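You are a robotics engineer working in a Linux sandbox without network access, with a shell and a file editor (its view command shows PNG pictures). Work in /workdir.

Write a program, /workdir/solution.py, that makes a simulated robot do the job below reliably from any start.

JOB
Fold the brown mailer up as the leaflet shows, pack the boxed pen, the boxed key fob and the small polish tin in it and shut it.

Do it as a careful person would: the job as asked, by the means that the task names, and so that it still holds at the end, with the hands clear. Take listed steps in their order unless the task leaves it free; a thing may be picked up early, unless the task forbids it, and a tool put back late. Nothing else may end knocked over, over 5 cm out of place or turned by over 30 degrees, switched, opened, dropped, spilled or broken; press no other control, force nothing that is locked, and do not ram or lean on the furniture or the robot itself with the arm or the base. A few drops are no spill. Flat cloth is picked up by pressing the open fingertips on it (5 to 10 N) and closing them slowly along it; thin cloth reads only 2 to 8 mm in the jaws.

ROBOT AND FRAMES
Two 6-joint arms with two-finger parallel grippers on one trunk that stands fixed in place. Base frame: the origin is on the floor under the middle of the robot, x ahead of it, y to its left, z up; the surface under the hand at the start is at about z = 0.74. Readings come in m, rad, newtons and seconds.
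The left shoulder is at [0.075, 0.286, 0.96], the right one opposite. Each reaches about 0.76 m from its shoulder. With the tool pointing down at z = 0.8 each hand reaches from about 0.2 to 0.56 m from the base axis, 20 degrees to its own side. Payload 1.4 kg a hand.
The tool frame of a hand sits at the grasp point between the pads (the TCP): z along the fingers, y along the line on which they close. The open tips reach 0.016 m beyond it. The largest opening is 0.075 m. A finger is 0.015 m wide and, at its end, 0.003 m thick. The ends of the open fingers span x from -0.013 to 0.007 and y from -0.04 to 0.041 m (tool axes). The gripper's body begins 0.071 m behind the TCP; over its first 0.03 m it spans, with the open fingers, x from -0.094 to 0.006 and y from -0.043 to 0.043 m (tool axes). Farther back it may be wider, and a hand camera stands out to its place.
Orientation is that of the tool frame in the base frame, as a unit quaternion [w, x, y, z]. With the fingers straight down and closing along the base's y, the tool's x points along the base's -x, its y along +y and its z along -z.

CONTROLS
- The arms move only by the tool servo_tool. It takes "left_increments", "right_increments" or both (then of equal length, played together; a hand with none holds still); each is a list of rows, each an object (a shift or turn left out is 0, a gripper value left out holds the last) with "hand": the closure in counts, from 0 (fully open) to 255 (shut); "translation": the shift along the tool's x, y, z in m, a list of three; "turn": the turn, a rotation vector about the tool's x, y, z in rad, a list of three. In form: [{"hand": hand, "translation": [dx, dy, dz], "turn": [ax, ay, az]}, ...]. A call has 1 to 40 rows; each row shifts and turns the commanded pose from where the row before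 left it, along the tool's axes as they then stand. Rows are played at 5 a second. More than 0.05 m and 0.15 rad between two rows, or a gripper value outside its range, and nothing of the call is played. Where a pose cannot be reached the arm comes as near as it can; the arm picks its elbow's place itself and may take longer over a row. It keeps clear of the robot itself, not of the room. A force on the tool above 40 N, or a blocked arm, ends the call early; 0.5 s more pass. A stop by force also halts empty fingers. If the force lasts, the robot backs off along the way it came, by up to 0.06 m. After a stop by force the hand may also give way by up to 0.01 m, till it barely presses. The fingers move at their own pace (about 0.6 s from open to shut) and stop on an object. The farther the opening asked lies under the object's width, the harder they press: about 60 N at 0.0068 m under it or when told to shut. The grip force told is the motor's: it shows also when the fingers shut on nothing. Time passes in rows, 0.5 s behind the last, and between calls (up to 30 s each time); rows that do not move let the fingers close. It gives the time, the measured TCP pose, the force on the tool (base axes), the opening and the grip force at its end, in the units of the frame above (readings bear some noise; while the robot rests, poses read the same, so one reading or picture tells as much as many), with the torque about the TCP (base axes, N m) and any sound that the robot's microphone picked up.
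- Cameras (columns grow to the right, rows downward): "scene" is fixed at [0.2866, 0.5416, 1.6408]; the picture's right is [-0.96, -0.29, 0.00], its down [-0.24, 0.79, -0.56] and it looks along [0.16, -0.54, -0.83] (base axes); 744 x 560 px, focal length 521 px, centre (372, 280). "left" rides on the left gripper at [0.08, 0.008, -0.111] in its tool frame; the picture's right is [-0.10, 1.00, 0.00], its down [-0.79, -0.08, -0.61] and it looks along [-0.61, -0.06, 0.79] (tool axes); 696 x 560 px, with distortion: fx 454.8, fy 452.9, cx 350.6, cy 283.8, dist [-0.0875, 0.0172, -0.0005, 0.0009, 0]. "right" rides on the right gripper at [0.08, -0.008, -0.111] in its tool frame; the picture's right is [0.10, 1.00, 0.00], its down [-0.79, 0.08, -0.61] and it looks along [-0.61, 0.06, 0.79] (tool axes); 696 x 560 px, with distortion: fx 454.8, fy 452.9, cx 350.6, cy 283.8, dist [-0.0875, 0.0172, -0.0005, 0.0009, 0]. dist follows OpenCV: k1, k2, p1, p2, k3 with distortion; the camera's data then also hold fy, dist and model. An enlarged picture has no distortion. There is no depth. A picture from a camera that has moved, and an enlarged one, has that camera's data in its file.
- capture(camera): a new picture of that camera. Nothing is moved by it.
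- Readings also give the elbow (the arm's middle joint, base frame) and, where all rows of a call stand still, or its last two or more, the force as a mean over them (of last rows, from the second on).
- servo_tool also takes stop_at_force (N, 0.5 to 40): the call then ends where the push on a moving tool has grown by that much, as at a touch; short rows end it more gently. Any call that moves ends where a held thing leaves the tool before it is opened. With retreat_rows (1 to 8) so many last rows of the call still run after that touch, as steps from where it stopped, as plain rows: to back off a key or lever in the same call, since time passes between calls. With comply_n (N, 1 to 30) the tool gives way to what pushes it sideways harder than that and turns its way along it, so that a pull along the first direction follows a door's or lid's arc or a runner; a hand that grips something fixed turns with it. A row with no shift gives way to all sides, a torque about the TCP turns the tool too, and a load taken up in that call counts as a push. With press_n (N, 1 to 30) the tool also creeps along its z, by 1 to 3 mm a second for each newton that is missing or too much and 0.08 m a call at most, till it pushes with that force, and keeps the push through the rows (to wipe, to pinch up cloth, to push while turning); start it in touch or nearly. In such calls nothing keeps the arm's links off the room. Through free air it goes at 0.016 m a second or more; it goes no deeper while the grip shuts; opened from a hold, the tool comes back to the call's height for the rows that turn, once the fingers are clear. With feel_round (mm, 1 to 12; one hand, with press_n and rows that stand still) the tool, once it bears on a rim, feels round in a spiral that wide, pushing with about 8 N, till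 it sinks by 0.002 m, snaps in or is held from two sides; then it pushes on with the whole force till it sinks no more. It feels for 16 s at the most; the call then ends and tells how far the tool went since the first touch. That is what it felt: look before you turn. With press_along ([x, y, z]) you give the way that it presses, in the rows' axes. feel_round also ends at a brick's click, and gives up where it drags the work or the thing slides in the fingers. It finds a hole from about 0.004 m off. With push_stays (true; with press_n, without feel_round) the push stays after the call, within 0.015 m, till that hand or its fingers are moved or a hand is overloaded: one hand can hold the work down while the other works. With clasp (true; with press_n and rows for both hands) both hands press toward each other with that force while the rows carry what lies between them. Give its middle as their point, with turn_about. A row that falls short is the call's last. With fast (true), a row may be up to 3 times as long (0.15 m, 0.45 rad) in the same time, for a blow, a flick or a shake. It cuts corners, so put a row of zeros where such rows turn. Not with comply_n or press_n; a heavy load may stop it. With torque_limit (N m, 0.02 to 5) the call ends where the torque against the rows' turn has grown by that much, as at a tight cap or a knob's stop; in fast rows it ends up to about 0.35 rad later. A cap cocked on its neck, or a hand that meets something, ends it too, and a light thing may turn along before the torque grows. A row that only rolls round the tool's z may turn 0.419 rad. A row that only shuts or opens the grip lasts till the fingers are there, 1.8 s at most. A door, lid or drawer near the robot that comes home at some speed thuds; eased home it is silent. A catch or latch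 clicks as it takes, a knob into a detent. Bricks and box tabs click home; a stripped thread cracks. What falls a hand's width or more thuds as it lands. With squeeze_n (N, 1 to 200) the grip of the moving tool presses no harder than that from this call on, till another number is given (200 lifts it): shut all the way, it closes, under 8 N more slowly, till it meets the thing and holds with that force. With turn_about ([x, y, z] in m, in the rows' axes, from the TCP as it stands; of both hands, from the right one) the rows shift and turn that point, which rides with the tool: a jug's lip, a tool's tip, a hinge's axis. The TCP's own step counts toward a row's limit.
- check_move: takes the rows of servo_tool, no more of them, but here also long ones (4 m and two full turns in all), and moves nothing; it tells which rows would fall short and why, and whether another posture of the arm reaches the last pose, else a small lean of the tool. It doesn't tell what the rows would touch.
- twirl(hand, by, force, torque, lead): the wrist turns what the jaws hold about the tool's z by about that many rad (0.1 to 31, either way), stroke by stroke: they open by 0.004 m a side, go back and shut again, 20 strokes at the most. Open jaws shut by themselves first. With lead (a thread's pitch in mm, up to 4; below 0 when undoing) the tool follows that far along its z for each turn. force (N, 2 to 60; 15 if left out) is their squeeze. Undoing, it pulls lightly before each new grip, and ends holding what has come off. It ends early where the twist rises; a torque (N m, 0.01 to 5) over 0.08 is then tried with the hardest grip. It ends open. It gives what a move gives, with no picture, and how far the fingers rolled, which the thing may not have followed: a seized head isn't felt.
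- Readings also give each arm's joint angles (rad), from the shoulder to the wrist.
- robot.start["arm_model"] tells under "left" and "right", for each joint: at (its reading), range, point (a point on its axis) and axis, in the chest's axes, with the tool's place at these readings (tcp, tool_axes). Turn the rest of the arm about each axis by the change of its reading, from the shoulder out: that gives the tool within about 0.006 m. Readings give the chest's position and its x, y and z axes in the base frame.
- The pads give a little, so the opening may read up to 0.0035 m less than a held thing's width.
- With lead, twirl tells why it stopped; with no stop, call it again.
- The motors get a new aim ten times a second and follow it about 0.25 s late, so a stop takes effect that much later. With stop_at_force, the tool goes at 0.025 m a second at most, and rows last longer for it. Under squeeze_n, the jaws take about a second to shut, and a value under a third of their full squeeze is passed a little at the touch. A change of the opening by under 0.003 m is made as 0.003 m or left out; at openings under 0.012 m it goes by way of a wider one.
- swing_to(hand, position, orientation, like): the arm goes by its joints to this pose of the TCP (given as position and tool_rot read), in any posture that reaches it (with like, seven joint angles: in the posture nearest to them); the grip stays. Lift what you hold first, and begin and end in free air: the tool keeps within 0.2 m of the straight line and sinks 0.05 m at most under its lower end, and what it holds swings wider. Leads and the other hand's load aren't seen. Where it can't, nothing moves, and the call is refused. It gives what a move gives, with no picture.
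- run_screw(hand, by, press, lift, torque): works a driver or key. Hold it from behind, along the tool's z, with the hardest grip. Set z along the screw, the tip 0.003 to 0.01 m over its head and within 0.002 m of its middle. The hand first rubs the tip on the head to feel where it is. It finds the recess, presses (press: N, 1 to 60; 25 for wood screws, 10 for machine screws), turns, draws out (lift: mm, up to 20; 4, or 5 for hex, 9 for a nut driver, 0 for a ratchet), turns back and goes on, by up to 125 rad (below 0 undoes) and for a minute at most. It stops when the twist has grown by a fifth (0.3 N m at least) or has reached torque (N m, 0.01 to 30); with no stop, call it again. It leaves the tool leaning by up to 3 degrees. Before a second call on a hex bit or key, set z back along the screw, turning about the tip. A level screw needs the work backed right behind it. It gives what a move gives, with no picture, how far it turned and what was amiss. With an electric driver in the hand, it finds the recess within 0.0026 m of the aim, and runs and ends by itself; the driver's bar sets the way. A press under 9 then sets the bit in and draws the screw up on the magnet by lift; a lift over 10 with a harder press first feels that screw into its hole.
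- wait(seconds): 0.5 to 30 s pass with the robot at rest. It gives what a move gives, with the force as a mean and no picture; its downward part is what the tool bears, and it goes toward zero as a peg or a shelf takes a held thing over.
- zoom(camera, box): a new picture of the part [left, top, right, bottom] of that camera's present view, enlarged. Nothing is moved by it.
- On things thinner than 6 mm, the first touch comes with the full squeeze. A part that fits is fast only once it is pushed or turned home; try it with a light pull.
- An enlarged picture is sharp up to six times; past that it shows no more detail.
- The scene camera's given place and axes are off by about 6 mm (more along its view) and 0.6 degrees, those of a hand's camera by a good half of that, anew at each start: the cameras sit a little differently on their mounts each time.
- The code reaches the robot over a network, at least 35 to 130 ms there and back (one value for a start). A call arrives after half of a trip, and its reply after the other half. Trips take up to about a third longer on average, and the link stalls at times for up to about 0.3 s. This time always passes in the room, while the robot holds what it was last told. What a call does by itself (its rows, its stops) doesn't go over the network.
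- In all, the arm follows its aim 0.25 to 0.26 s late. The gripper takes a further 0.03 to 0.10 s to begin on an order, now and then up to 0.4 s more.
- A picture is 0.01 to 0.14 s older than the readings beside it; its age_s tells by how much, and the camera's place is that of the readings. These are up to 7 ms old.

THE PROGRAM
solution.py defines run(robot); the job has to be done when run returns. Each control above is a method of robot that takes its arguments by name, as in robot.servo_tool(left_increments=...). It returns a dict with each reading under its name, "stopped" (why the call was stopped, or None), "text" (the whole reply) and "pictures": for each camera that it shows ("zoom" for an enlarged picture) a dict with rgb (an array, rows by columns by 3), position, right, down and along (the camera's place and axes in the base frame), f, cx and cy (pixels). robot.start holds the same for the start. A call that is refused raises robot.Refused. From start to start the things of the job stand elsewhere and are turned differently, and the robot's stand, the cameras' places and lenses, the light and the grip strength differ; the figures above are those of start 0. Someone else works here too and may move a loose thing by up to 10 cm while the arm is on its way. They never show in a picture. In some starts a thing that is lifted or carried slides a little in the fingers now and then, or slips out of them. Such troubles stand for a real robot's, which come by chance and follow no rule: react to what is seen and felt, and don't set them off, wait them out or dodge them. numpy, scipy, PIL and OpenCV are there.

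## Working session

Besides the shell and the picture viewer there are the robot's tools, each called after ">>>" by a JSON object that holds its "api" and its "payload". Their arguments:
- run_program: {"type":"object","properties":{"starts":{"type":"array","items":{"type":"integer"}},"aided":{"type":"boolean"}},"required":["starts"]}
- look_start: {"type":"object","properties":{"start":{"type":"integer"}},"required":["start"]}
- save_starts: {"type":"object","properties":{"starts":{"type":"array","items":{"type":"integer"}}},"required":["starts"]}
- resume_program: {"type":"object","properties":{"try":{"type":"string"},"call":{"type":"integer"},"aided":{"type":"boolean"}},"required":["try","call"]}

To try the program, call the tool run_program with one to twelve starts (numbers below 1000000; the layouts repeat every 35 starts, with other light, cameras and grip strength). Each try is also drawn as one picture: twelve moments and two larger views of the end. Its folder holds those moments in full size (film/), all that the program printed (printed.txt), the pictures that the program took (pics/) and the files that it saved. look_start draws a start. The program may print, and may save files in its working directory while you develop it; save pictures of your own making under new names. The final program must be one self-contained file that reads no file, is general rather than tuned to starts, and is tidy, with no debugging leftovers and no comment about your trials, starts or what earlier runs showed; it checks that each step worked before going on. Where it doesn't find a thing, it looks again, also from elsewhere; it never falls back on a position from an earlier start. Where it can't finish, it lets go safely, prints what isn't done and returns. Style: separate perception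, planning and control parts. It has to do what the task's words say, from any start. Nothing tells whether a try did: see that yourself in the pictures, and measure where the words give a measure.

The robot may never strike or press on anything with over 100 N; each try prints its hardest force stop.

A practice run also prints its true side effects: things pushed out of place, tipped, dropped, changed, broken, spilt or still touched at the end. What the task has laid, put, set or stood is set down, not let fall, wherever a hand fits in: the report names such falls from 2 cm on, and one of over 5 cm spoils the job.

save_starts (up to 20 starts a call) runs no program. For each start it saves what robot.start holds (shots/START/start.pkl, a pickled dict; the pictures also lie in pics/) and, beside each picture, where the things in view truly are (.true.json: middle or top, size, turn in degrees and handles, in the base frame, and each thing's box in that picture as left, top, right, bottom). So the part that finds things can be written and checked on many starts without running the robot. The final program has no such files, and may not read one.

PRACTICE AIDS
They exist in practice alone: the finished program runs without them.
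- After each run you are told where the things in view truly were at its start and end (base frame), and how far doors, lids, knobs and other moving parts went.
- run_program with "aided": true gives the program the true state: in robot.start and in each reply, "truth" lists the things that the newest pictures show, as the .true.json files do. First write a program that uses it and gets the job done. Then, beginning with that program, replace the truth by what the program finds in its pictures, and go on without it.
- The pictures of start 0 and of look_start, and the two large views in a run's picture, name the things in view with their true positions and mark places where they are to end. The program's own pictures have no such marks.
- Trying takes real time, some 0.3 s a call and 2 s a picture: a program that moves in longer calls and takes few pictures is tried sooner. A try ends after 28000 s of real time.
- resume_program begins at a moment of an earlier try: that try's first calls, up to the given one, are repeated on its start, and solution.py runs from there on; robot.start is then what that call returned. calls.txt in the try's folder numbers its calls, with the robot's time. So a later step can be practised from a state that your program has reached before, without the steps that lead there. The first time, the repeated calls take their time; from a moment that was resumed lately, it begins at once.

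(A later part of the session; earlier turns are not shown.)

```bash
cd /workdir; cat src/box.py src/plan.py; for n in 3 4 18 20 6 7 8 12 22 1 10 21; do echo "== $n: $(tail -n 2 /tmp/dry$n.txt | tr '\n' '|' | cut -c1-200)"; done; ./snap.sh "    j=restore(robot,'095_start11/ck/0753.pkl');j.work()"
```

```text
from geo import *
# ======================================================================================================================
# Model of the mailer. Its frame lies under the middle of the floor panel: x towards the lid, y to the left.
# ======================================================================================================================

CARD = 0.003
HALF_DEPTH, HALF_WIDTH, HEIGHT = 0.0614, 0.1034, 0.0716


class Panel:
    """A panel as it lies in the flat blank, with the crease that joins it to its parent."""

    def __init__(self, parent, hinge, axis, outline):
        self.parent, self.hinge, self.axis = parent, np.r_[hinge, CARD / 2], axis
        outline = np.array(outline, float)
        following = np.roll(outline, -1, 0)
        area = np.sum(outline[:, 0] * following[:, 1] - outline[:, 1] * following[:, 0])
        self.outline = outline if area > 0 else outline[::-1]
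        self.sides = ConvexHull(outline).equations
        self.outward = np.cross(Z, axis)


def make_panels():
    def mirrored(half):
        return half + [(x, -y) for x, y in half[::-1]]

    notch = [(-0.1315 + 0.011 * np.sin(a), 0.011 * np.cos(a)) for a in (1.05, 0.52, 0)]
    corner = [(0.293 + 0.023 * np.sin(a), 0.0644 + 0.023 * np.cos(a)) for a in np.linspace(0, np.pi / 2, 5)]
    ear = [(0.0647, 0.0998), (0.0647, 0.153), (0.0683, 0.1568), (0.114, 0.1568), (0.1273, 0.1323), (0.13, 0.0998)]
    wing = [(0.135, 0.0924), (0.136, 0.1005), (0.14, 0.11), (0.147, 0.1205), (0.156, 0.1312), (0.183, 0.1535),
            (0.2223, 0.1535), (0.2443, 0.0924)]
    outer = [(-0.0625, 0.1034), (-0.0625, 0.1742), (0.0625, 0.1742), (0.0625, 0.1034)]
    top = [(-0.0585, 0.1742), (-0.0585, 0.181), (0.0585, 0.181), (0.0585, 0.1742)]
    inner = [(-0.0585, 0.181), (-0.0553, 0.249), (0.0553, 0.249), (0.0585, 0.181)]
    panels = {
        'floor': Panel(None, (0, 0), Y, mirrored([(-0.0614, 0.1034), (0.0614, 0.1034)])),
        'front wall': Panel('floor', (-0.0614, 0), Y,
                            mirrored(notch + [(-0.1315, 0.0998), (-0.0614, 0.0998)]) + [(-0.1205, 0)]),
        'back wall': Panel('floor', (0.0614, 0), -Y, mirrored([(0.0614, 0.0998), (0.1327, 0.0998)])),
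        'lid': Panel('back wall', (0.1327, 0), -Y, mirrored([(0.1327, 0.0924), (0.2513, 0.0924)])),
        'tuck flap': Panel('lid', (0.2513, 0), -Y, mirrored([(0.2513, 0.0874)] + corner))}
    for side in HANDS:
        for name, parent, outline in (('front ear', 'front wall', np.array(ear) * [-1, 1]),
                                      ('back ear', 'back wall', ear), ('lid wing', 'lid', wing),
                                      ('outer wall', 'floor', outer), ('wall top', f'{side} outer wall', top),
                                      ('inner wall', f'{side} wall top', inner)):
            outline = np.array(outline) * [1, SIGN[side]]
            panels[f'{side} {name}'] = Panel(parent, (0, outline[0, 1]), SIGN[side] * X, outline)
    return panels


PANELS = make_panels()
FLAT = {name: 0.0 for name in PANELS}


def panel_frames(folds):
    """How each panel has moved from the flat blank, for fold angles in degrees."""
    frames = {None: np.eye(4)}
    for name, panel in PANELS.items():
        frames[name] = frames[panel.parent] @ about(panel.hinge, panel.axis, folds[name] * DEG)
    del frames[None]
    return frames


def carried(name):
    """The panel and all that hang on it."""
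    return [name] + [each for child, panel in PANELS.items() if panel.parent == name for each in carried(child)]


ITEMS = {'pen': (0.034, 0.14), 'fob': (0.036, 0.07), 'tin': (0.048, 0.048)}
ITEM_HEIGHT, BOARD = 0.016, (0.13, 0.25, 0.018)


def outline_of_item(name, count=24):
    """Points round the bottom of an item; its length lies along y."""
    angles = np.arange(count) * 2 * np.pi / count
    points = np.c_[np.cos(angles), np.sin(angles), np.zeros(count)]
    if name != 'tin':
        points /= np.abs(points).max(1, keepdims=True)
    return points * np.r_[ITEMS[name], 0] / 2
from box import *
# ======================================================================================================================
# Planning: what is in the way, and ways round it
# ======================================================================================================================

STAND_FRONT, STAND_TOP = 0.176, 0.87
GOOD_ENOUGH = 0.25


class Slab:
    """A convex outline in the xy plane of a frame, from z = 0 up to a height."""

    def __init__(self, frame, sides, height):
        self.frame, self.sides, self.height = frame, sides, height

    @classmethod
    def block(cls, frame, length, width, height):
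        sides = np.array([(1, 0, -length / 2), (-1, 0, -length / 2), (0, 1, -width / 2), (0, -1, -width / 2)])
        return cls(frame, sides, height)

    def distance(self, points):
        back = inv(self.frame)
        planes = np.r_[self.sides[:, :2] @ back[:2] + np.outer(self.sides[:, 2], [0, 0, 0, 1]), back[2:3]]
        values = planes[:, :3].astype(points.dtype) @ points.reshape(-1, 3).T + planes[:, 3:].astype(points.dtype)
        beside, above = values[:-1].max(0), np.abs(values[-1] - self.height / 2) - self.height / 2
        outside = np.hypot(np.maximum(beside, 0), np.maximum(above, 0))
        return (outside + np.minimum(np.maximum(beside, above), 0)).reshape(points.shape[:-1])


def slab_of(name, frame):
    """An item, or the board that they lie on."""
    if name == 'board':
        return Slab.block(frame, *BOARD)
    return Slab(frame, ConvexHull(outline_of_item(name, 16 if name == 'tin' else 8)[:, :2]).equations, ITEM_HEIGHT)


STAND = Slab.block(shift([STAND_FRONT - 0.3, 0, 0]), 0.6, 2, STAND_TOP)
TRUNK = [STAND, Slab.block(np.eye(4), 0.24, 2, 2)] + [Slab.block(shift([0, y, 0]), 0.33, 0.2, 1.06) for y in (-0.3, 0.3)]


class World:
    """What is known about the room: the arms' kinematics, the mailer, and the other things on the table."""
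    locked = ()

    def __init__(self):
        self.chains = {hand: Chain(hand) for hand in HANDS}
        self.place, self.folds, self.things = None, dict(FLAT), {}
        self.table_edge, self.attempt = STAND_FRONT, 0

    def lock(self, side):
        """Note that a side wall is rolled over its ears and locked."""
        self.locked = tuple(sorted({side, *self.locked}))
        self.folds = {**self.folds, **self.fixed()}

    def fixed(self):
        """The folds that the locked walls hold."""
        folds = {'front ear': 89.6, 'back ear': 89.6, 'outer wall': 89.6, 'wall top': 81.5, 'inner wall': 98}
        return {f'{side} {name}': fold for side in self.locked for name, fold in folds.items()}

    def whim(self, count):
        """Small random likings, so that what has failed is not tried again in just the same way."""
        return np.random.default_rng(self.attempt).uniform(-0.06, 0.06, count) * min(self.attempt, 2)

    def but(self, place=None, folds=(), things=()):
        """The same world with the mailer elsewhere or folded otherwise, or with more things."""
        other = copy(self)
        other.place = self.place if place is None else place
        other.folds, other.things = {**self.folds, **dict(folds)}, {**self.things, **dict(things)}
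        return other

    def moved(self, place):
        """The same world with the mailer and its contents elsewhere."""
        motion = place @ inv(self.place)
        return self.but(place, things={name: slab_of(name, motion @ self.things[name].frame) for name in self.packed()})

    def without(self, name):
        other = self.but()
        other.things.pop(name, None)
        return other

    def emptied(self):
        other = self.but()
        other.place, other.things = None, {}
        return other

    def packed(self):
        """The items that lie in the mailer."""
        middles = {name: apply(inv(self.place), slab.frame[:3, 3]) for name, slab in self.things.items() if name in ITEMS}
        return [name for name, middle in middles.items() if np.all(np.abs(middle) < [HALF_DEPTH, HALF_WIDTH, 0.04])]

    def frames(self):
        return {name: self.place @ frame for name, frame in panel_frames(self.folds).items()}

    def crease(self, name):
        """A point on a panel's crease and the axis about which it folds, in the base frame."""
        frame = self.frames()[name]
        return apply(frame, PANELS[name].hinge), turned(frame, PANELS[name].axis)

    def slabs(self):
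        frames = {} if self.place is None else self.frames()
        return {**self.things, **{name: Slab(frame, PANELS[name].sides, CARD) for name, frame in frames.items()}}

    def clearance(self, spheres, touch=(), reach=0.02):
        """Least distance of arms from the room; the fingers may touch the named things as far up as reach."""
        spheres = spheres.astype(np.float32)
        spared = np.where(DEPTHS > TIP - reach, 1, 0).astype(np.float32)
        nearest = spheres[..., 2] - TABLE + (spared if 'table' in touch else 0)
        nearest = np.minimum(nearest, np.min([slab.distance(spheres) for slab in TRUNK], 0) + (DEPTHS < -0.5))
        for name, slab in self.slabs().items():
            nearest = np.minimum(nearest, slab.distance(spheres) + (spared if name in touch else 0))
        return (nearest - RADII).min(-1)


def rocked(world, angle):
    """The world with the blank tipped back on its back crease."""
    point, axis = world.crease('back wall')
    return world.but(about(point, axis, -angle * DEG) @ world.place)


def rocking_of(world):
    return np.arcsin(-world.place[2, 0]) / DEG


def levelled(world):
    return rocked(world, -rocking_of(world))


def edge_height(world, carrier, spot):
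    return apply(panel_frames(world.folds)[carrier], np.r_[spot, 0])[2]


def displacement(first, second):
    """How far the side walls' ends move between two places of the mailer."""
    return max(gap(first @ shift(Y * y), second @ shift(Y * y))[0] for y in (-0.15, 0.15))


def apart(spheres, others):
    """Least distance of arms from the postures of the other arm, less an allowance for their bulk."""
    bulky = (RADII > 0.005) | (DEPTHS > 0.013)
    ours, theirs = spheres[..., bulky, :].astype(np.float32), others[..., bulky, :].reshape(-1, 3).astype(np.float32)
    squares = (ours ** 2).sum(-1)[..., None] + (theirs ** 2).sum(-1) - 2 * ours @ theirs.T
    sizes = (RADII + BULK)[bulky].astype(np.float32)
    return ((np.sqrt(np.maximum(squares, 0)) - np.resize(sizes, len(theirs))).min(-1) - sizes).min(-1)


def merit(clearance, margin=np.inf):
    return np.minimum(np.tanh(clearance / 0.014), np.tanh(margin / 0.2))


class Station:
    """One moment of a move, for all its candidates: tool poses, opening, the world then, and what may be touched."""

    def __init__(self, tools, width, world, *contact):
        self.tools, self.width, self.world, self.contact = tools, width, world, contact

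    def spheres(self, hand, which):
        chain = self.world.chains[hand]
        return arm_spheres(chain, chain.solve(self.tools[which])[0], self.width)


def rate(hand, stations, others=None):
    """Merit of each candidate, from 1 for roomy down to 0 and less for impossible."""
    merits = np.ones(len(stations[0].tools))
    for station in stations:
        merits = np.minimum(merits, merit(np.inf, station.world.chains[hand].solve(station.tools)[1]))
    for station in stations if len(merits) else ():
        alive, dead = np.split(np.argsort(-merits), [max(np.sum(merits > 0.1), 200)])
        spheres = station.spheres(hand, alive)
        room = station.world.clearance(spheres, *station.contact)
        room = room if others is None else np.minimum(room, apart(spheres, others))
        merits[alive], merits[dead] = np.minimum(merits[alive], merit(room)), -1
    return merits


def orientations(steepest=75, step=15, rolls=12):
    """Tool orientations spread over all that lean no farther than so many degrees from straight down."""
    directions = [-Z]
    for lean in np.arange(step, steepest + 1, step) * DEG:
        count = int(round(360 * np.sin(lean) / step))
        directions += [rot(Z, 2 * np.pi * k / count) @ rot(Y, lean) @ -Z for k in range(count)]
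    return (axes(directions, unit([-1, 0.01, 0.3]))[:, None] @ rot(Z, np.arange(rolls) * 2 * np.pi / rolls)).reshape(-1, 3, 3)


def route(world, hand, start, goal, width, others, cargo=()):
    """Joint angles in small steps along a free way between two postures; cargo holds points of a carried item."""
    chain, rng = world.chains[hand], np.random.default_rng(0)

    def room(joints):
        spheres = arm_spheres(chain, joints, width)
        least = np.minimum(world.clearance(spheres), apart(spheres, others))
        if len(cargo):
            points = (chain.tool(joints)[:, None] @ shift(cargo))[..., :3, 3]
            least = np.min([least] + [slab.distance(points).min(1) for slab in world.slabs().values()], 0)
        return least

    def steps(first, last):
        count = max(np.abs(last - first).max() / 0.05, gap(chain.tool(first), chain.tool(last))[0] / 0.012)
        return np.linspace(first, last, int(count) + 2)[1:]

    ends = np.array([start, goal])
    end_room, end_spheres = room(ends) - 0.002, arm_spheres(chain, ends, width)

    def is_free(first, last):
        joints = steps(first, last)
        travel = np.linalg.norm(arm_spheres(chain, joints, width)[:, None] - end_spheres, axis=-1).max(-1)
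        return np.all(room(joints) > np.minimum((end_room + 0.12 * travel).min(-1), 0.025))

    tools = chain.tool(ends)
    backed = np.concatenate([shift(Z * up) @ tools @ shift(-Z * back) @ pose(rot(Y, lean))
                             for up in (0, 0.05, 0.12, 0.2) for back in (0, 0.04, 0.09) for lean in (0, 0.4, -0.4)])
    backed, margins = chain.solve(backed)
    mixed = start + (goal - start) * rng.uniform(0, 1, (400, 1)) + rng.normal(0, 0.35, (400, 6)) - [0, 0.25, 0, 0, 0, 0]
    nodes = np.r_[backed[margins > 0.05], np.clip(mixed, LOWEST + 0.15, HIGHEST - 0.15)]
    nodes = np.r_[ends, nodes[(room(nodes) > 0.025) & (chain.solve(chain.tool(nodes))[1] > 0.05)][:220]]
    costs = np.linalg.norm((nodes[:, None] - nodes) * [1.5, 1.5, 1.2, 0.7, 0.7, 0.4], axis=-1) + 0.15
    checked = set()
    for _ in range(700):
        lengths, previous = dijkstra(costs, indices=0, return_predecessors=True)
        if np.isinf(lengths[1]):
            break
        way = [1]
        while way[0] != 0:
            way.insert(0, previous[way[0]])
        legs = list(zip(way, way[1:]))
        blocked = next((leg for leg in legs if leg not in checked and not is_free(*nodes[list(leg)])), None)
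        if blocked is None:
            return [steps(nodes[first], nodes[last]) for first, last in legs]
        checked.update(legs[:legs.index(blocked)])
        costs[blocked] = costs[blocked[::-1]] = 0
        costs[blocked[0]] *= 1 + 0.03 * (blocked[0] > 1)
        costs[:, blocked[1]] *= 1 + 0.03 * (blocked[1] > 1)
    raise Trouble(f'no free way for the {hand} arm')


def outline_of(world):
    """Corners of all panels in the base frame."""
    return np.concatenate([apply(frame, np.c_[PANELS[name].outline, np.zeros(len(PANELS[name].outline))])
                           for name, frame in world.frames().items()])


def backdrop(world):
    """The leaflet leans on its stand behind the blank: a sloping wall from the blank's far end on."""
    foot = [outline_of(world)[:, 0].max() + 0.025, 0, TABLE]
    return Slab.block(pose(rot(Y, -55 * DEG), foot) @ shift([0.15, 0, -0.1]), 0.3, 2, 0.1)


def rim_of(folds, spacing=0.02):
    """Points all along the panels' edges, in the mailer's frame."""
    points = []
    for name, frame in panel_frames(folds).items():
        outline = np.c_[PANELS[name].outline, np.zeros(len(PANELS[name].outline))]
        for first, last in zip(outline, np.roll(outline, -1, 0)):
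            count = int(np.linalg.norm(last - first) / spacing) + 1
            points.append(apply(frame, np.linspace(first, last, count, endpoint=False)))
    return np.concatenate(points)


def room_for(world, places):
    """How far the mailer would stay from the other things, the stand and the table's edge at each of the places."""
    points = rim_of(world.folds) @ np.swapaxes(places[:, :3, :3], 1, 2) + places[:, None, :3, 3]
    points[..., 2] = np.maximum(points[..., 2], TABLE + 0.009)
    slabs = [STAND] + [slab for name, slab in world.things.items() if name not in world.packed()]
    corners = places[:, 0, 3] - HALF_DEPTH * places[:, 0, 0] - HALF_WIDTH * np.abs(places[:, 0, 1])
    return np.min([slab.distance(points.astype(np.float32)).min(1) for slab in slabs] + [corners + 0.02 - world.table_edge], 0)


def places_between(first, last, count):
    ends = [(*place[:2, 3], heading(place)) for place in (first, last)]
    return on_table(*np.linspace(*ends, count).T)


def places_near(world, favourite):
    """Places to which the mailer can slide, those near the favourite x, y and yaw first, and well spread."""
    scale, here = np.array([0.025, 0.06, 12]), [*world.place[:2, 3], heading(world.place) / DEG]
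    spots = np.column_stack(grid(np.arange(0.32, 0.51, 0.0125), np.arange(0.1, 0.35, 0.015), np.arange(-35, 61, 5)))
    costs = np.linalg.norm((spots - favourite) / scale, axis=1) + 0.15 * np.linalg.norm((spots - here) / scale, axis=1)
    spots = spots[np.argsort(costs)]
    spots = spots[room_for(world, on_table(*(spots * [1, 1, DEG]).T)) > 0.018]
    least = min(room_for(world, world.place[None])[0], 0.012) - 0.002
    while len(spots):
        place = on_table(*spots[0] * [1, 1, DEG])
        reached = room_for(world, places_between(world.place, place, 9)).min() > least
        if reached:
            yield place
        spots = spots[np.linalg.norm((spots - spots[0]) / scale, axis=1) > (0.8 if reached else 0.5)]


def hidden(points, eye, spheres, radii=RADII):
    """For each posture, whether each of the points lies behind one of its spheres."""
    rays, centres = points - eye, spheres - eye
    along = centres @ np.swapaxes(unit(rays), -1, -2)
    across = (centres ** 2).sum(-1)[..., None] - along ** 2
    before = (along > 0) & (along < np.linalg.norm(rays, axis=-1)[..., None, :])
    return ((across < radii[:, None] ** 2) & before).any(-2)
== 3: geo.Trouble: could not fold up the right wall; the arms find no way||
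== 4: LOOK 1325s (0.408 0.175 20.0) FW88 BW88 L90 TF90 LFE88 LBE88 LLWg95 LOW90 LWT90 LIW90 RFE88 RBE88 RLWg95 ROW90 RWT90 RIW90 cpu 176 [ 19.3  17.5 115.2] [ 32.4 -11.7 108.3]|DONE|
== 18: LOOK 1256s (0.408 0.175 20.0) FW88 BW88 L90 TF90 LFE88 LBE88 LLWg95 LOW90 LWT90 LIW90 RFE88 RBE88 RLWg95 ROW90 RWT90 RIW90 cpu 132 [ 19.71016711   4.47146867 102.66847397] [ 43.55744174 -12.7758867  1
== 20: geo.Trouble: could not fold up the back wall; the arms find no way||
== 6: LOOK 1412s (0.408 0.175 20.0) FW88 BW88 L90 TF90 LFE88 LBE88 LLWg95 LOW90 LWT90 LIW90 RFE88 RBE88 RLWg95 ROW90 RWT90 RIW90 cpu 205 [34.00716033 47.05093186 95.41973663] [ 43.53484855 -19.63496431  99.
== 7: LOOK 1321s (0.408 0.175 20.0) FW88 BW88 L90 TF90 LFE88 LBE88 LLWg95 LOW90 LWT90 LIW90 RFE88 RBE88 RLWg95 ROW90 RWT90 RIW90 cpu 320 [ 22.42850506  41.7641859  108.32532822] [ 43.55744174 -12.7758867  1
== 8: LOOK 1313s (0.408 0.175 20.0) FW88 BW88 L90 TF90 LFE88 LBE88 LLWg95 LOW90 LWT90 LIW90 RFE88 RBE88 RLWg95 ROW90 RWT90 RIW90 cpu 245 [ 19.25196769  17.5        115.15882899] [ 32.43108258 -11.74487769 1
== 12: LOOK 1273s (0.408 0.175 20.0) FW88 BW88 L90 TF90 LFE88 LBE88 LLWg95 LOW90 LWT90 LIW90 RFE88 RBE88 RLWg95 ROW90 RWT90 RIW90 cpu 128 [34.00716033 47.05093186 95.41973663] [ 32.43108258 -11.74487769 108.
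== 22: LOOK 1210s (0.408 0.175 20.0) FW88 BW88 L90 TF90 LFE88 LBE88 LLWg95 LOW90 LWT90 LIW90 RFE88 RBE88 RLWg95 ROW90 RWT90 RIW90 cpu 136 [ 22.42850506  41.7641859  108.32532822] [ 43.53484855 -19.63496431  
== 1: geo.Trouble: could not fold up the back wall; the arms find no way||
== 10: LOOK 1232s (0.408 0.175 20.0) FW88 BW88 L90 TF90 LFE88 LBE88 LLWg95 LOW90 LWT90 LIW90 RFE88 RBE88 RLWg95 ROW90 RWT90 RIW90 cpu 227 [ 19.25196769  17.5        115.15882899] [ 32.43108258 -11.74487769 1
== 21: LOOK 1174s (0.408 0.175 20.0) FW88 BW88 L90 TF90 LFE88 LBE88 LLWg95 LOW90 LWT90 LIW90 RFE88 RBE88 RLWg95 ROW90 RWT90 RIW90 cpu 89 [ 19.25196769  17.5        115.15882899] [ 32.43108258 -11.74487769 10
ok /workdir/snap/01050218
```

>>> {"api": "resume_program", "payload": {"try": "runs/095_start11", "call": 753, "aided": true}}

```text
start 11: the program ran to its end; ended at 2061 s after 406 calls; force stops 2, the hardest at 51 N; side effects: none; picture: runs/098_start11/film.png
truly, at the start (base frame, m): brown mailer middle [0.365, 0.245, 0.741], turned -98.0 degrees; boxed pen middle [0.378, -0.173, 0.766], turned 64.0 degrees; brown mailer inside top [0.369, 0.245, 0.743], turned -98.0 degrees; boxed key fob middle [0.393, -0.098, 0.766], turned 64.0 degrees; small polish tin middle [0.506, -0.161, 0.766], turned 64.0 degrees; brown mailer back wall middle [0.461, 0.231, 0.741], turned to -0.0 degrees (shut 90.0, open 0.0); brown mailer right outer wall middle [0.345, 0.108, 0.741], turned to 0.0 degrees (shut 90.0, open 0.0); brown mailer front wall middle [0.269, 0.259, 0.741], turned to 0.0 degrees (shut 90.0, open 0.0); brown mailer right back ear middle [0.441, 0.105, 0.741], turned to 0.0 degrees (shut 90.0, open 0.0); brown mailer right wall top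 middle [0.339, 0.069, 0.741], turned to 0.0 degrees (shut 90.0, open 0.0); brown mailer right front ear middle [0.252, 0.133, 0.741], turned to -0.0 degrees (shut 90.0, open 0.0); order board middle [0.421, -0.153, 0.749], turned 64.0 degrees; brown mailer left outer wall middle [0.385, 0.383, 0.741], turned to 0.0 degrees (shut 90.0, open 0.0); brown mailer right inner wall middle [0.334, 0.032, 0.741], turned to 0.0 degrees (shut 90.0, open 0.0); brown mailer lid middle [0.555, 0.217, 0.741], turned to -0.0 degrees (shut 90.0, open 0.0); brown mailer left back ear middle [0.478, 0.358, 0.741], turned to 0.0 degrees (shut 90.0, open 0.0)
truly, at the end (base frame, m): brown mailer middle [0.423, 0.236, 0.741], turned -85.0 degrees; boxed pen middle [0.378, -0.173, 0.766], turned 64.0 degrees; brown mailer inside top [0.427, 0.236, 0.743], turned -85.0 degrees; boxed key fob middle [0.393, -0.098, 0.766], turned 64.0 degrees; small polish tin middle [0.506, -0.161, 0.766], turned 64.0 degrees; brown mailer left front ear middle [0.372, 0.333, 0.781], turned to 86.0 degrees (shut 90.0, open 0.0); brown mailer front wall middle [0.354, 0.229, 0.776], turned to 78.1 degrees (shut 90.0, open 0.0); brown mailer left outer wall middle [0.41, 0.371, 0.756], turned to 23.6 degrees (shut 90.0, open 0.0); brown mailer left back ear middle [0.456, 0.347, 0.781], turned to 73.8 degrees (shut 90.0, open 0.0); brown mailer left wall top middle [0.407, 0.406, 0.772], turned to 16.1 degrees (shut 90.0, open 0.0); brown mailer left lid wing middle [0.494, 0.362, 0.87], turned to 1.3 degrees (shut 90.0, open 0.0); brown mailer left inner wall middle [0.404, 0.434, 0.798], turned to 3.9 degrees (shut 90.0, open 0.0); brown mailer lid middle [0.506, 0.244, 0.87], turned to 9.2 degrees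 (shut 90.0, open 0.0); brown mailer back wall middle [0.493, 0.243, 0.776], turned to 76.0 degrees (shut 90.0, open 0.0); brown mailer right front ear middle [0.391, 0.128, 0.781], turned to 81.0 degrees (shut 90.0, open 0.0); brown mailer tuck flap middle [0.514, 0.245, 0.962], turned to -0.3 degrees (shut 90.0, open 0.0)
truly, parts that move: brown mailer back wall turns from 90 (shut) to 0 (open) degrees: -0 at the start, -0 to 88.5 on the way, 76 at the end; brown mailer right outer wall turns from 90 (shut) to 0 (open) degrees: 0 at the start, 0 to 90.5 on the way, 11.4 at the end; brown mailer front wall turns from 90 (shut) to 0 (open) degrees: 0 at the start, 0 to 89.8 on the way, 78.1 at the end; brown mailer right back ear turns from 90 (shut) to 0 (open) degrees: 0 at the start, 0 to 149.8 on the way, 86.5 at the end; brown mailer right wall top turns from 90 (shut) to 0 (open) degrees: 0 at the start, 0 to 72.1 on the way, 40.3 at the end; brown mailer right front ear turns from 90 (shut) to 0 (open) degrees: -0 at the start, -0 to 90.5 on the way, 81 at the end; brown mailer left outer wall turns from 90 (shut) to 0 (open) degrees: 0 at the start, 0 to 23.6 on the way, 23.6 at the end; brown mailer right inner wall turns from 90 (shut) to 0 (open) degrees: 0 at the start, 0 to 124.7 on the way, 72.4 at the end
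EXC Trouble('could not roll the right inner wall over; the right inner wall is stuck')
```

```bash
cd /workdir; ls runs | tail -3; cat dev/sum.sh; cat src/moves.py | head -430
```

```text
096_start11
097_start11
098_start11
#!/bin/bash
# compact story of a run: one line per step
awk '/^PLAN/{sub(/^PLAN /,"");gsub(/ the /," ");p=p" "$0} /TROUBLE|!!|SOUND|^geo.Trouble|Error|^DONE|^ITEMS/{print substr($0,1,170)} /^LOOK/{sub(/\| real.*/,"");gsub(/ (L|R)(WT|IW|LWg|FE|BE|OW)-?[0-9] /," ");gsub(/ (L|R)(WT|IW|LWg|FE|BE|OW)-?[0-9] /," ");gsub(/ TF-?[0-9] /," ");gsub(/ n[0-9]+ /," ");gsub(/ r0 /," ");sub(/\| true *$/,"");gsub(/LFE[789][0-9] LBE[789][0-9] /,"le ");gsub(/RFE[789][0-9] RBE[789][0-9] /,"re ");sub(/^LOOK/,"");print p">"$0;p=""}' /workdir/runs/$1/log.txt
from plan import *
# ======================================================================================================================
# Planning: moves on the mailer. Each holds many candidates side by side until one is picked.
# ======================================================================================================================

KEPT_SHARE, ELASTIC, UPRIGHT = 0.6, 12, 80
STIFFNESS = 1.0
HOLDING = 15
LOCKING = 10, 16, 22, 26
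GAP_TO_HOOK = 0.008
NO_PLAN = -np.inf,


def tip_against(turn, point, direction, half_thickness=0.0025):
    """Pose of the shut gripper whose tip, coming along the direction, just touches the plane through the point."""
    corners = np.array([(x, y * half_thickness, 0) for x in (0.0055, -0.005) for y in (1, -1)])
    lead = (turned(np.swapaxes(turn, -1, -2), direction) @ corners.T).max(-1, keepdims=True)
    return pose(turn, point - direction * lead) @ shift(-Z * TIP)


def aimed_for(chain, tools, force, contact=Z * TIP):
    """Where the soft arm has to be sent so that it pushes with the force."""
    joints = chain.solve(tools)[0]
    return chain.tool(joints + chain.effort(joints, force, contact) * (1 / GAINS + FLEX))


def crease_torque(name):
    """Torque at which a crease gives way."""
    outline = PANELS[name].outline
    on_crease = np.abs((outline - PANELS[name].hinge[:2]) @ PANELS[name].outward[:2]) < 1e-4
    return STIFFNESS * np.ptp(outline[on_crease] @ PANELS[name].axis[:2])


class Move:
    """Candidates for a move of one hand; the attributes named in varied hold a row for each."""
    varied, refinements = (), ()
    liking, aside = 0, np.zeros(3)

    def pick(self, which):
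        move = copy(self)
        for name in self.varied:
            setattr(move, name, getattr(self, name)[which])
        return move

    def stations(self):
        raise NotImplementedError

    def swept(self):
        """Spheres of the picked candidate's arm all along the move."""
        return np.array([station.spheres(self.hand, ...) for station in self.stations()])


class Press(Move):
    """The shut fingertips press on a level panel while the world goes through the given states."""
    varied = ('turn', 'spot', 'liking')
    width = 0

    def __init__(self, hand, worlds, spots, likings=0):
        turns = orientations(62.5, 12.5)
        which, where = grid(range(len(turns)), range(len(spots)))
        self.hand, self.worlds = hand, worlds
        self.turn, self.spot = turns[which], np.c_[spots, np.full(len(spots), CARD)][where]
        self.liking = -0.15 * self.turn[:, 2, 2] + np.broadcast_to(likings, len(spots))[where]

    def at(self, place, height=0.0):
        return tip_against(self.turn, apply(place, self.spot) + Z * height, -Z)

    def clear(self, place):
        return self.at(place, 0.009) @ shift(-Z * 0.04)

    def strain(self, move):
        """How near the mailer is to spinning or tipping under this hold during the other hand's move."""
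        place, worst = self.worlds[0].place, 0
        for point, force in move.loads():
            point, force = apply(inv(place), point), turned(inv(place), force)
            moment = np.cross(point - self.spot, force)
            bearing = self.spot[..., :2] + moment[..., 1::-1] * [1, -1] / (HOLDING - force[2])
            beyond = np.abs(bearing) - np.stack(np.broadcast_arrays(0.045, np.maximum(np.abs(self.spot[..., 1]), 0.08)), -1)
            worst = np.maximum(worst, np.abs(moment[..., 2]) + 10 * np.maximum(beyond, 0).max(-1))
        return worst

    def stations(self):
        touch = [name for name, frame in self.worlds[0].frames().items() if frame[2, 2] > 0.995] + ['table']
        aimed = aimed_for(self.worlds[0].chains[self.hand], self.at(self.worlds[-1].place), -Z * HOLDING)
        return ([Station(aimed, 0, self.worlds[0].emptied(), ['table'], 0.5)]
                + [Station(self.at(world.place), 0, world, touch) for world in self.worlds[::-1]]
                + [Station(self.clear(world.place), 0, world) for world in (self.worlds[0], self.worlds[-1])])


class Clamp(Move):
    """The fingers take the finished side wall on their side while the world goes through the given states."""
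    varied = ('turn', 'spot', 'liking')
    width, squeeze = 0.036, 25

    def __init__(self, hand, worlds):
        pitch, x, z = grid(np.arange(0, 76, 7.5), np.arange(-0.04, 0.001, 0.01), (0.048, 0.056))
        self.hand, self.worlds = hand, worlds
        self.touch = carried(f'{hand} outer wall') + [f'{hand} front ear', f'{hand} back ear']
        self.turn = rot(Y, -pitch * DEG) @ axes(-Z, -X)
        self.spot = np.c_[x, np.full(len(x), 0.1 * SIGN[hand]), z]
        self.liking = -10 * (z - 0.048)

    def at(self, place, height=0.0):
        return place @ pose(self.turn, self.spot + Z * height) @ shift(-Z * TIP)

    def clear(self, place):
        return self.at(place, 0.02) @ shift(-Z * 0.045)

    def strain(self, move):
        return 0

    def stations(self):
        ends = (shift(self.aside), self.worlds[0]), (np.eye(4), self.worlds[-1])
        return ([Station(self.at(world.place), 0.012, world, self.touch, 0.08) for world in self.worlds[::-1]]
                + [Station(off @ self.at(world.place), self.width, world, self.touch, 0.08) for off, world in ends]
                + [Station(off @ self.clear(world.place), self.width, world) for off, world in ends])


class FrontClamp(Clamp):
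    """The fingers come down astride the leaning front wall and set it upright."""
    width, squeeze = 0.05, 45

    def __init__(self, hand, worlds):
        lean, facing, y = grid(np.arange(-60, 61, 7.5), (1, -1), (0.035, 0.05, 0.065))
        self.hand, self.worlds, self.touch = hand, worlds, ['front wall']
        self.aside = -0.055 / np.tan(worlds[0].folds['front wall'] * DEG) * worlds[0].place[:3, 0]
        self.turn = rot(X, lean * DEG) @ rot(Y, -2 * DEG) @ axes(-Z, facing[:, None] * Y)
        self.spot = np.c_[np.full(len(y), -0.063), y * SIGN[hand], np.full(len(y), 0.046)]
        self.liking = -0.003 * np.abs(lean) - 3 * np.abs(y - 0.05)


class Sweep(Move):
    """A fingertip turns a panel about its crease by way of a spot on that panel or on one that it carries."""
    on_table, stiffer, softest = False, 1.0, 0.5

    def __init__(self, hand, world, name, carrier, end):
        self.hand, self.world, self.name, self.carrier = hand, world, name, carrier
        self.start, self.end = world.folds[name], end
        self.way, self.axis = np.sign(end - self.start), world.crease(name)[1]
        self.between = [each for each in carried(name)[1:] if carrier in carried(each)]
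        self.stop = 90 if 'outer wall' in name else np.inf

    def bent(self, angle):
        """The share of its full torque with which the crease resists."""
        return np.clip((angle - self.start) / (ELASTIC + 0.6 * self.start), -1, 1)

    def loaded(self, angle):
        """The world with the panel pushed to this angle. Past its stop, the creases farther out take the rest."""
        folds = {self.name: min(angle, self.stop)}
        for name in self.between:
            fold = self.world.folds[name] + self.bent(angle) * (5 + 4 * np.cos(min(angle, 90) * DEG))
            folds[name] = fold + (90 - fold) * max(angle - self.stop, 0) / 180
        return self.world.but(folds=folds)

    def relaxed(self, angle, share=1):
        """The world as the creases spring back from that push."""
        folds = self.loaded(angle).folds
        for name in [self.name] + self.between:
            rest = max(self.world.folds[name], KEPT_SHARE * (folds[name] - ELASTIC))
            if name in ('front wall', 'back wall') and self.start > 50:
                rest = max(rest, min(folds[name], UPRIGHT))
            folds[name] += share * (rest - folds[name])
        return self.world.but(folds=folds)

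    def turn_in(self, world):
        swing = sum(world.folds[name] - self.world.folds[name] for name in [self.name] + self.between
                    if PANELS[name].axis @ PANELS[self.name].axis > 0.9)
        return rot(self.follow, swing * DEG) @ self.turn

    def angles(self):
        return np.linspace(self.start, self.end, int(abs(self.end - self.start) / 22) + 2)

    def worlds(self):
        return [self.loaded(angle) for angle in self.angles()] + [self.relaxed(self.end)]

    def loads(self):
        return [(apply(self.loaded(a).frames()[self.carrier], self.spot), self.push(a)) for a in self.angles()]

    def lever(self, angle):
        """From the crease that is being bent to the spot."""
        world = self.loaded(angle)
        point, axis = world.crease(self.name if angle <= self.stop else self.between[0])
        arm = apply(world.frames()[self.carrier], self.spot) - point
        return arm - axis * (arm @ axis)[..., None]

    def ahead(self, angle):
        return unit(np.cross(self.axis, self.lever(angle)))

    def resistance(self, angle):
        return self.bent(angle) * crease_torque(self.name) / np.linalg.norm(self.lever(angle))

    def push(self, angle):
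        """Force that it takes to keep the panel at this angle."""
        return self.ahead(angle) * self.resistance(angle) * self.stiffer

    def exits(self):
        return self.world, self.relaxed(self.end)

    def station(self, world):
        return Station(self.at(world), self.width, world, self.touch, self.reach)

    def stations(self):
        return ([self.station(self.loaded(angle)) for angle in self.angles()]
                + [Station(self.clear(world), self.width, world) for world in self.exits()])


class Hook(Sweep):
    """The pad of an open finger takes a panel by its edge: by friction while it lies flat, else from behind."""
    varied = ('turn', 'follow', 'side', 'spot', 'liking')
    preload = 4

    def __init__(self, hand, world, name, carrier, end, spots, outward, width=OPEN):
        super().__init__(hand, world, name, carrier, end)
        self.outward, self.width = unit(np.r_[outward, 0]), width
        frame = world.frames()[carrier]
        raised = apply(frame, np.r_[spots[0], 0])[2] - TABLE
        self.on_table = raised < GAP_TO_HOOK
        self.depth = np.clip(raised - (0.001 if self.on_table else 0.0035), 0, 0.013)
        self.touch, self.reach = carried(name) + ['table'], 0.018 + self.depth
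        along = turned(frame, np.cross(Z, self.outward))
        level = unit(np.cross(along, Z))
        tilt, lean, skew, follow, facing, where = grid(*self.choices(raised), (1, -1), range(len(spots)))
        square = axes(-Z, facing[:, None] * along)
        self.turn = rot(Z, skew * DEG) @ rot(along, tilt * DEG) @ rot(level, lean * DEG) @ square
        self.side, self.follow = np.sign(square[:, :, 1] @ level), np.outer(follow, self.axis)
        self.spot = np.c_[spots, np.zeros(len(spots))][where]
        self.liking = -0.003 * np.abs(lean) - 0.008 * np.abs(skew) - 0.002 * np.abs(tilt - 12)
        if self.on_table:
            rise, lead = self.turn[:, 2, 0], self.turn[:, :, 0] @ turned(frame, self.outward)
            self.liking += 0.4 * follow - np.abs(rise) * np.where(np.sign(rise) * lead > 0.07, 1.5, 8)
        self.liking += world.whim(len(tilt))

    def choices(self, raised):
        """Tilts under the edge, leans along it, skews, and shares of the panel's turn that the hand may follow."""
        if raised < GAP_TO_HOOK:
            return (10, 14), np.arange(-15, 16, 5), (-10, -5, 0, 5, 10), (0.6, 0.9)
        if self.start < 22:
            return (10, 20, 30), np.arange(-30, 31, 10), (-5, 0, 5), (0.15, 0.3, 0.5)
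        steepest = 15 if self.name == 'front wall' and self.end > 100 else 60
        return np.arange(-15, steepest + 1, 15), np.arange(-60, 61, 15), (-20, 0, 20), (0, 0.25, 0.5)

    def at(self, world, off=0.0):
        frame, turn = world.frames()[self.carrier], self.turn_in(world)
        normal, along = frame[:3, 2], turned(frame, np.cross(Z, self.outward))
        finger = turn[..., 2] - along * (turn[..., 2] @ along)[..., None]
        finger = unit(finger - normal * np.maximum(finger @ normal, 0)[..., None])
        side = np.asarray(self.side)[..., None]
        point = apply(frame, self.spot) + finger * self.depth + np.maximum(turn[..., 1] * side, [-1, -1, 0]) * off
        lowest = TABLE + 0.005 * np.abs(turn[..., 2, 0])
        grounded = self.on_table and world.folds[self.name] == self.start
        point[..., 2] = lowest if grounded else np.maximum(point[..., 2], lowest)
        return pose(turn, point) @ shift(-Z * TIP - Y * side * self.width / 2)

    def clear(self, world):
        return self.at(world, 0.016) @ shift(-Z * (0.02 + self.depth))

    def inward(self, angle):
        return -turned(self.loaded(angle).frames()[self.carrier], self.outward)

    def push(self, angle):
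        """Force on the panel: what turns it, and a push towards the crease that keeps the pad on the edge."""
        world = self.loaded(angle)
        slant = -self.turn_in(world)[:, 2] @ world.frames()[self.carrier][:3, 2]
        needed = 1 if self.on_table else np.clip(1.5 * slant - 0.8, 0, 1)
        return super().push(angle) + self.inward(angle) * self.preload * needed


class Push(Sweep):
    """The shut fingertips push on a panel's face."""
    varied = ('turn', 'follow', 'spot', 'liking')
    refinements = 0.15, 0.1, 0.06
    width, reach, softest = 0, 0.04, 0.2

    def __init__(self, hand, world, name, carrier, end, spots):
        super().__init__(hand, world, name, carrier, end)
        turns, self.touch = orientations(90, 18, 10), [carrier]
        which, follow, where = grid(range(len(turns)), (0, 0.3, 0.6, 0.9), range(len(spots)))
        self.follow, self.liking = np.outer(follow, self.axis), world.whim(len(which)) - 0.1 * follow - 0.1 * where
        self.turn = rot(self.follow, (self.start - end) / 2 * DEG) @ turns[which]
        self.spot = np.c_[spots, np.full(len(spots), CARD * (self.way < 0))][where]

    def scattered(self, spread, copies=16):
        """The candidates, each along with others like it."""
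        move = self.pick(np.repeat(np.arange(len(self.turn)), copies))
        first, last = np.random.default_rng(0).normal(0, spread, (2, len(move.turn), 3))
        first[::copies] = last[::copies] = 0
        move.turn = rot(first) @ move.turn
        move.follow = move.follow + (last - first) / max(abs(self.end - self.start) * DEG, 1)
        return move

    def at(self, world, off=0.0):
        frame = world.frames()[self.carrier]
        direction = self.way * frame[:3, 2]
        return tip_against(self.turn_in(world), apply(frame, self.spot) - direction * off, direction)

    def clear(self, world):
        return self.at(world, 0.016) @ shift(-Z * 0.03)

    def station(self, world):
        """The finger's flank may meet the panel's edge, but must not reach far through its plane."""
        frame = world.frames()[self.carrier] @ shift(Z * (0.012 if self.way > 0 else -0.029))
        return super().station(world.but(things={'beyond': Slab(frame, PANELS[self.carrier].sides, 0.02)}))


class Ear(Push):
    """Pushes an ear in. Late in the push its wall gives way outwards."""

    def __init__(self, hand, world, name, end):
        self.wall = PANELS[name].parent
        spots = np.array([(0.09, 0.139), (0.096, 0.139)]) * [1 if 'back' in name else -1, SIGN[hand]]
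        super().__init__(hand, world, name, name, end, spots)

    def loaded(self, angle):
        upright = self.world.folds[self.wall]
        return self.world.but(folds={self.name: angle, self.wall: np.interp(angle, (100, self.end), (upright, min(upright, 68)))})


class Recline(Push):
    """Bends the lid back, out of the way of the side walls."""

    def __init__(self, hand, world, end):
        super().__init__(hand, world, 'lid', 'lid', end, [(0.22, y * SIGN[hand]) for y in (0, 0.04, 0.08)])

    def relaxed(self, angle, share=1):
        return self.loaded(angle * (1 - 0.8 * share))

    def resistance(self, angle):
        return -0.6


class Rock(Push):
    """Pushing the upright lid back opens the back crease a little, and then lifts the blank's front off the table."""
    opening, tipping = 11, 15

    def __init__(self, hand, world):
        end = world.folds['back wall'] - self.opening - self.tipping
        super().__init__(hand, world, 'back wall', 'lid', end, [(0.23, 0), (0.2, 0), (0.23, 0.03 * SIGN[hand])])

    def loaded(self, angle):
        fold = max(angle, self.start - self.opening)
        return rocked(self.world.but(folds={'back wall': fold}), fold - angle)

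    def relaxed(self, angle, share=1):
        return self.loaded(angle + share * (self.start - self.opening / 2 - angle))

    def resistance(self, angle):
        return -0.2


class Prop(Hook):
    """A finger goes under the front wall while the blank is rocked, and bears it when the floor is pressed down."""
    preload, stiffer = 1, 1.6

    def __init__(self, hand, rock, end):
        spots = [(-0.1315, y * SIGN[hand]) for y in (0.04, 0.075)]
        world = rock.relaxed(rock.end).but(folds={'front wall': 22})
        super().__init__(hand, world, 'front wall', 'front wall', end, spots, (-1, 0))
        self.depth, self.reach, self.lifted = 0.018, 0.036, rock.loaded(rock.end)

    def choices(self, raised):
        return (25, 30, 35), np.arange(-30, 31, 10), (-10, 0, 10), (0, 0.25, 0.5)

    def bent(self, angle):
        return 1

    def stations(self):
        return super().stations() + [Station(tools, self.width, self.lifted, self.touch, self.reach)
                                     for tools in (self.at(self.world), self.clear(self.world))]


class Roll(Sweep):
    """One of the open fingers rolls an inner wall over and down, until the two stand on either side of the wall.

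    The hand leans so far that its heel can then press on the wall's top."""
    varied = ('turn', 'spot', 'liking')
    width, follow, reach = OPEN, np.zeros(3), 0.075

    def __init__(self, hand, world):
        super().__init__(hand, world, f'{hand} outer wall', f'{hand} inner wall', 228)
        self.touch = carried(self.name) + [f'{hand} front ear', f'{hand} back ear']
        self.thrust = 0.2 * world.place[:3, 0] - Z
        pitch, skew, x = grid((42, 45, 48), (-6, 0, 6), (0.015, 0.025))
        self.turn = world.place[:3, :3] @ rot(Z, skew * DEG) @ rot(Y, -pitch * DEG) @ axes(-Z, -X)
        self.spot = np.c_[x, np.full(len(x), 0.228 * SIGN[hand]), 0 * x]
        self.liking = -0.01 * np.abs(pitch - 45) - 0.03 * np.abs(skew) + 5 * x

    def at(self, world, off=0.0):
        frame = world.frames()[self.carrier]
        direction = frame[:3, 2]
        corner = tip_against(self.turn, apply(frame, self.spot) - direction * off, direction, 0.0015)
        return corner @ shift(Y * SIGN[self.hand] * (OPEN / 2 + 0.0015))

    def astride(self, height=0.006):
        """Where the fingers close on the double wall, with the heel so far above it."""
        heel = self.spot * X + [-0.06, 0.1 * SIGN[self.hand], HEIGHT + CARD + height]
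        return pose(self.turn, apply(self.world.place, heel)) @ shift(-HEEL)

    def clear(self, world):
        return shift(turned(world.frames()[self.carrier], Y * SIGN[self.hand] * 0.035)) @ self.at(world, 0.018)

    def exits(self):
        return self.world,

    def finished(self):
        """The double wall draws both ears in, and their walls with them."""
        return self.loaded(270).but(folds=dict.fromkeys(['front wall', 'back wall'] + self.touch[3:], 88))

    def worlds(self):
        return [self.loaded(angle) for angle in self.angles()]

    def stations(self):
        done = self.finished()
        aimed = aimed_for(self.world.chains[self.hand], self.astride(0), self.thrust * LOCKING[-1], HEEL)
        return super().stations() + [Station(self.astride(), OPEN, done, self.touch, 0.11),
                                     Station(aimed, 0, done.emptied(), ['table'], 0.5),
                                     Station(shift(Z * 0.075) @ self.astride(), 0.05, done)]


class Wing(Sweep):
    """One of the open fingers turns a lid wing in until the jaws can squeeze it flat on the lid."""
    varied = ('turn', 'side', 'spot', 'liking')
    width, follow, reach = OPEN, np.zeros(3), 0.06

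    def __init__(self, hand, world):
        name = f'{hand} lid wing'
        super().__init__(hand, world, name, name, 128)
        self.touch = [name]
        pitch, skew, self.side = grid(np.arange(0, 56, 5), (-8, 0, 8), (1, -1))
        inward = axes(-Y * SIGN[hand], np.outer(self.side, -X * SIGN[hand]))
        self.turn = world.frames()['lid'][:3, :3] @ rot(X, skew * DEG) @ rot(Z, -pitch * SIGN[hand] * DEG) @ inward
```

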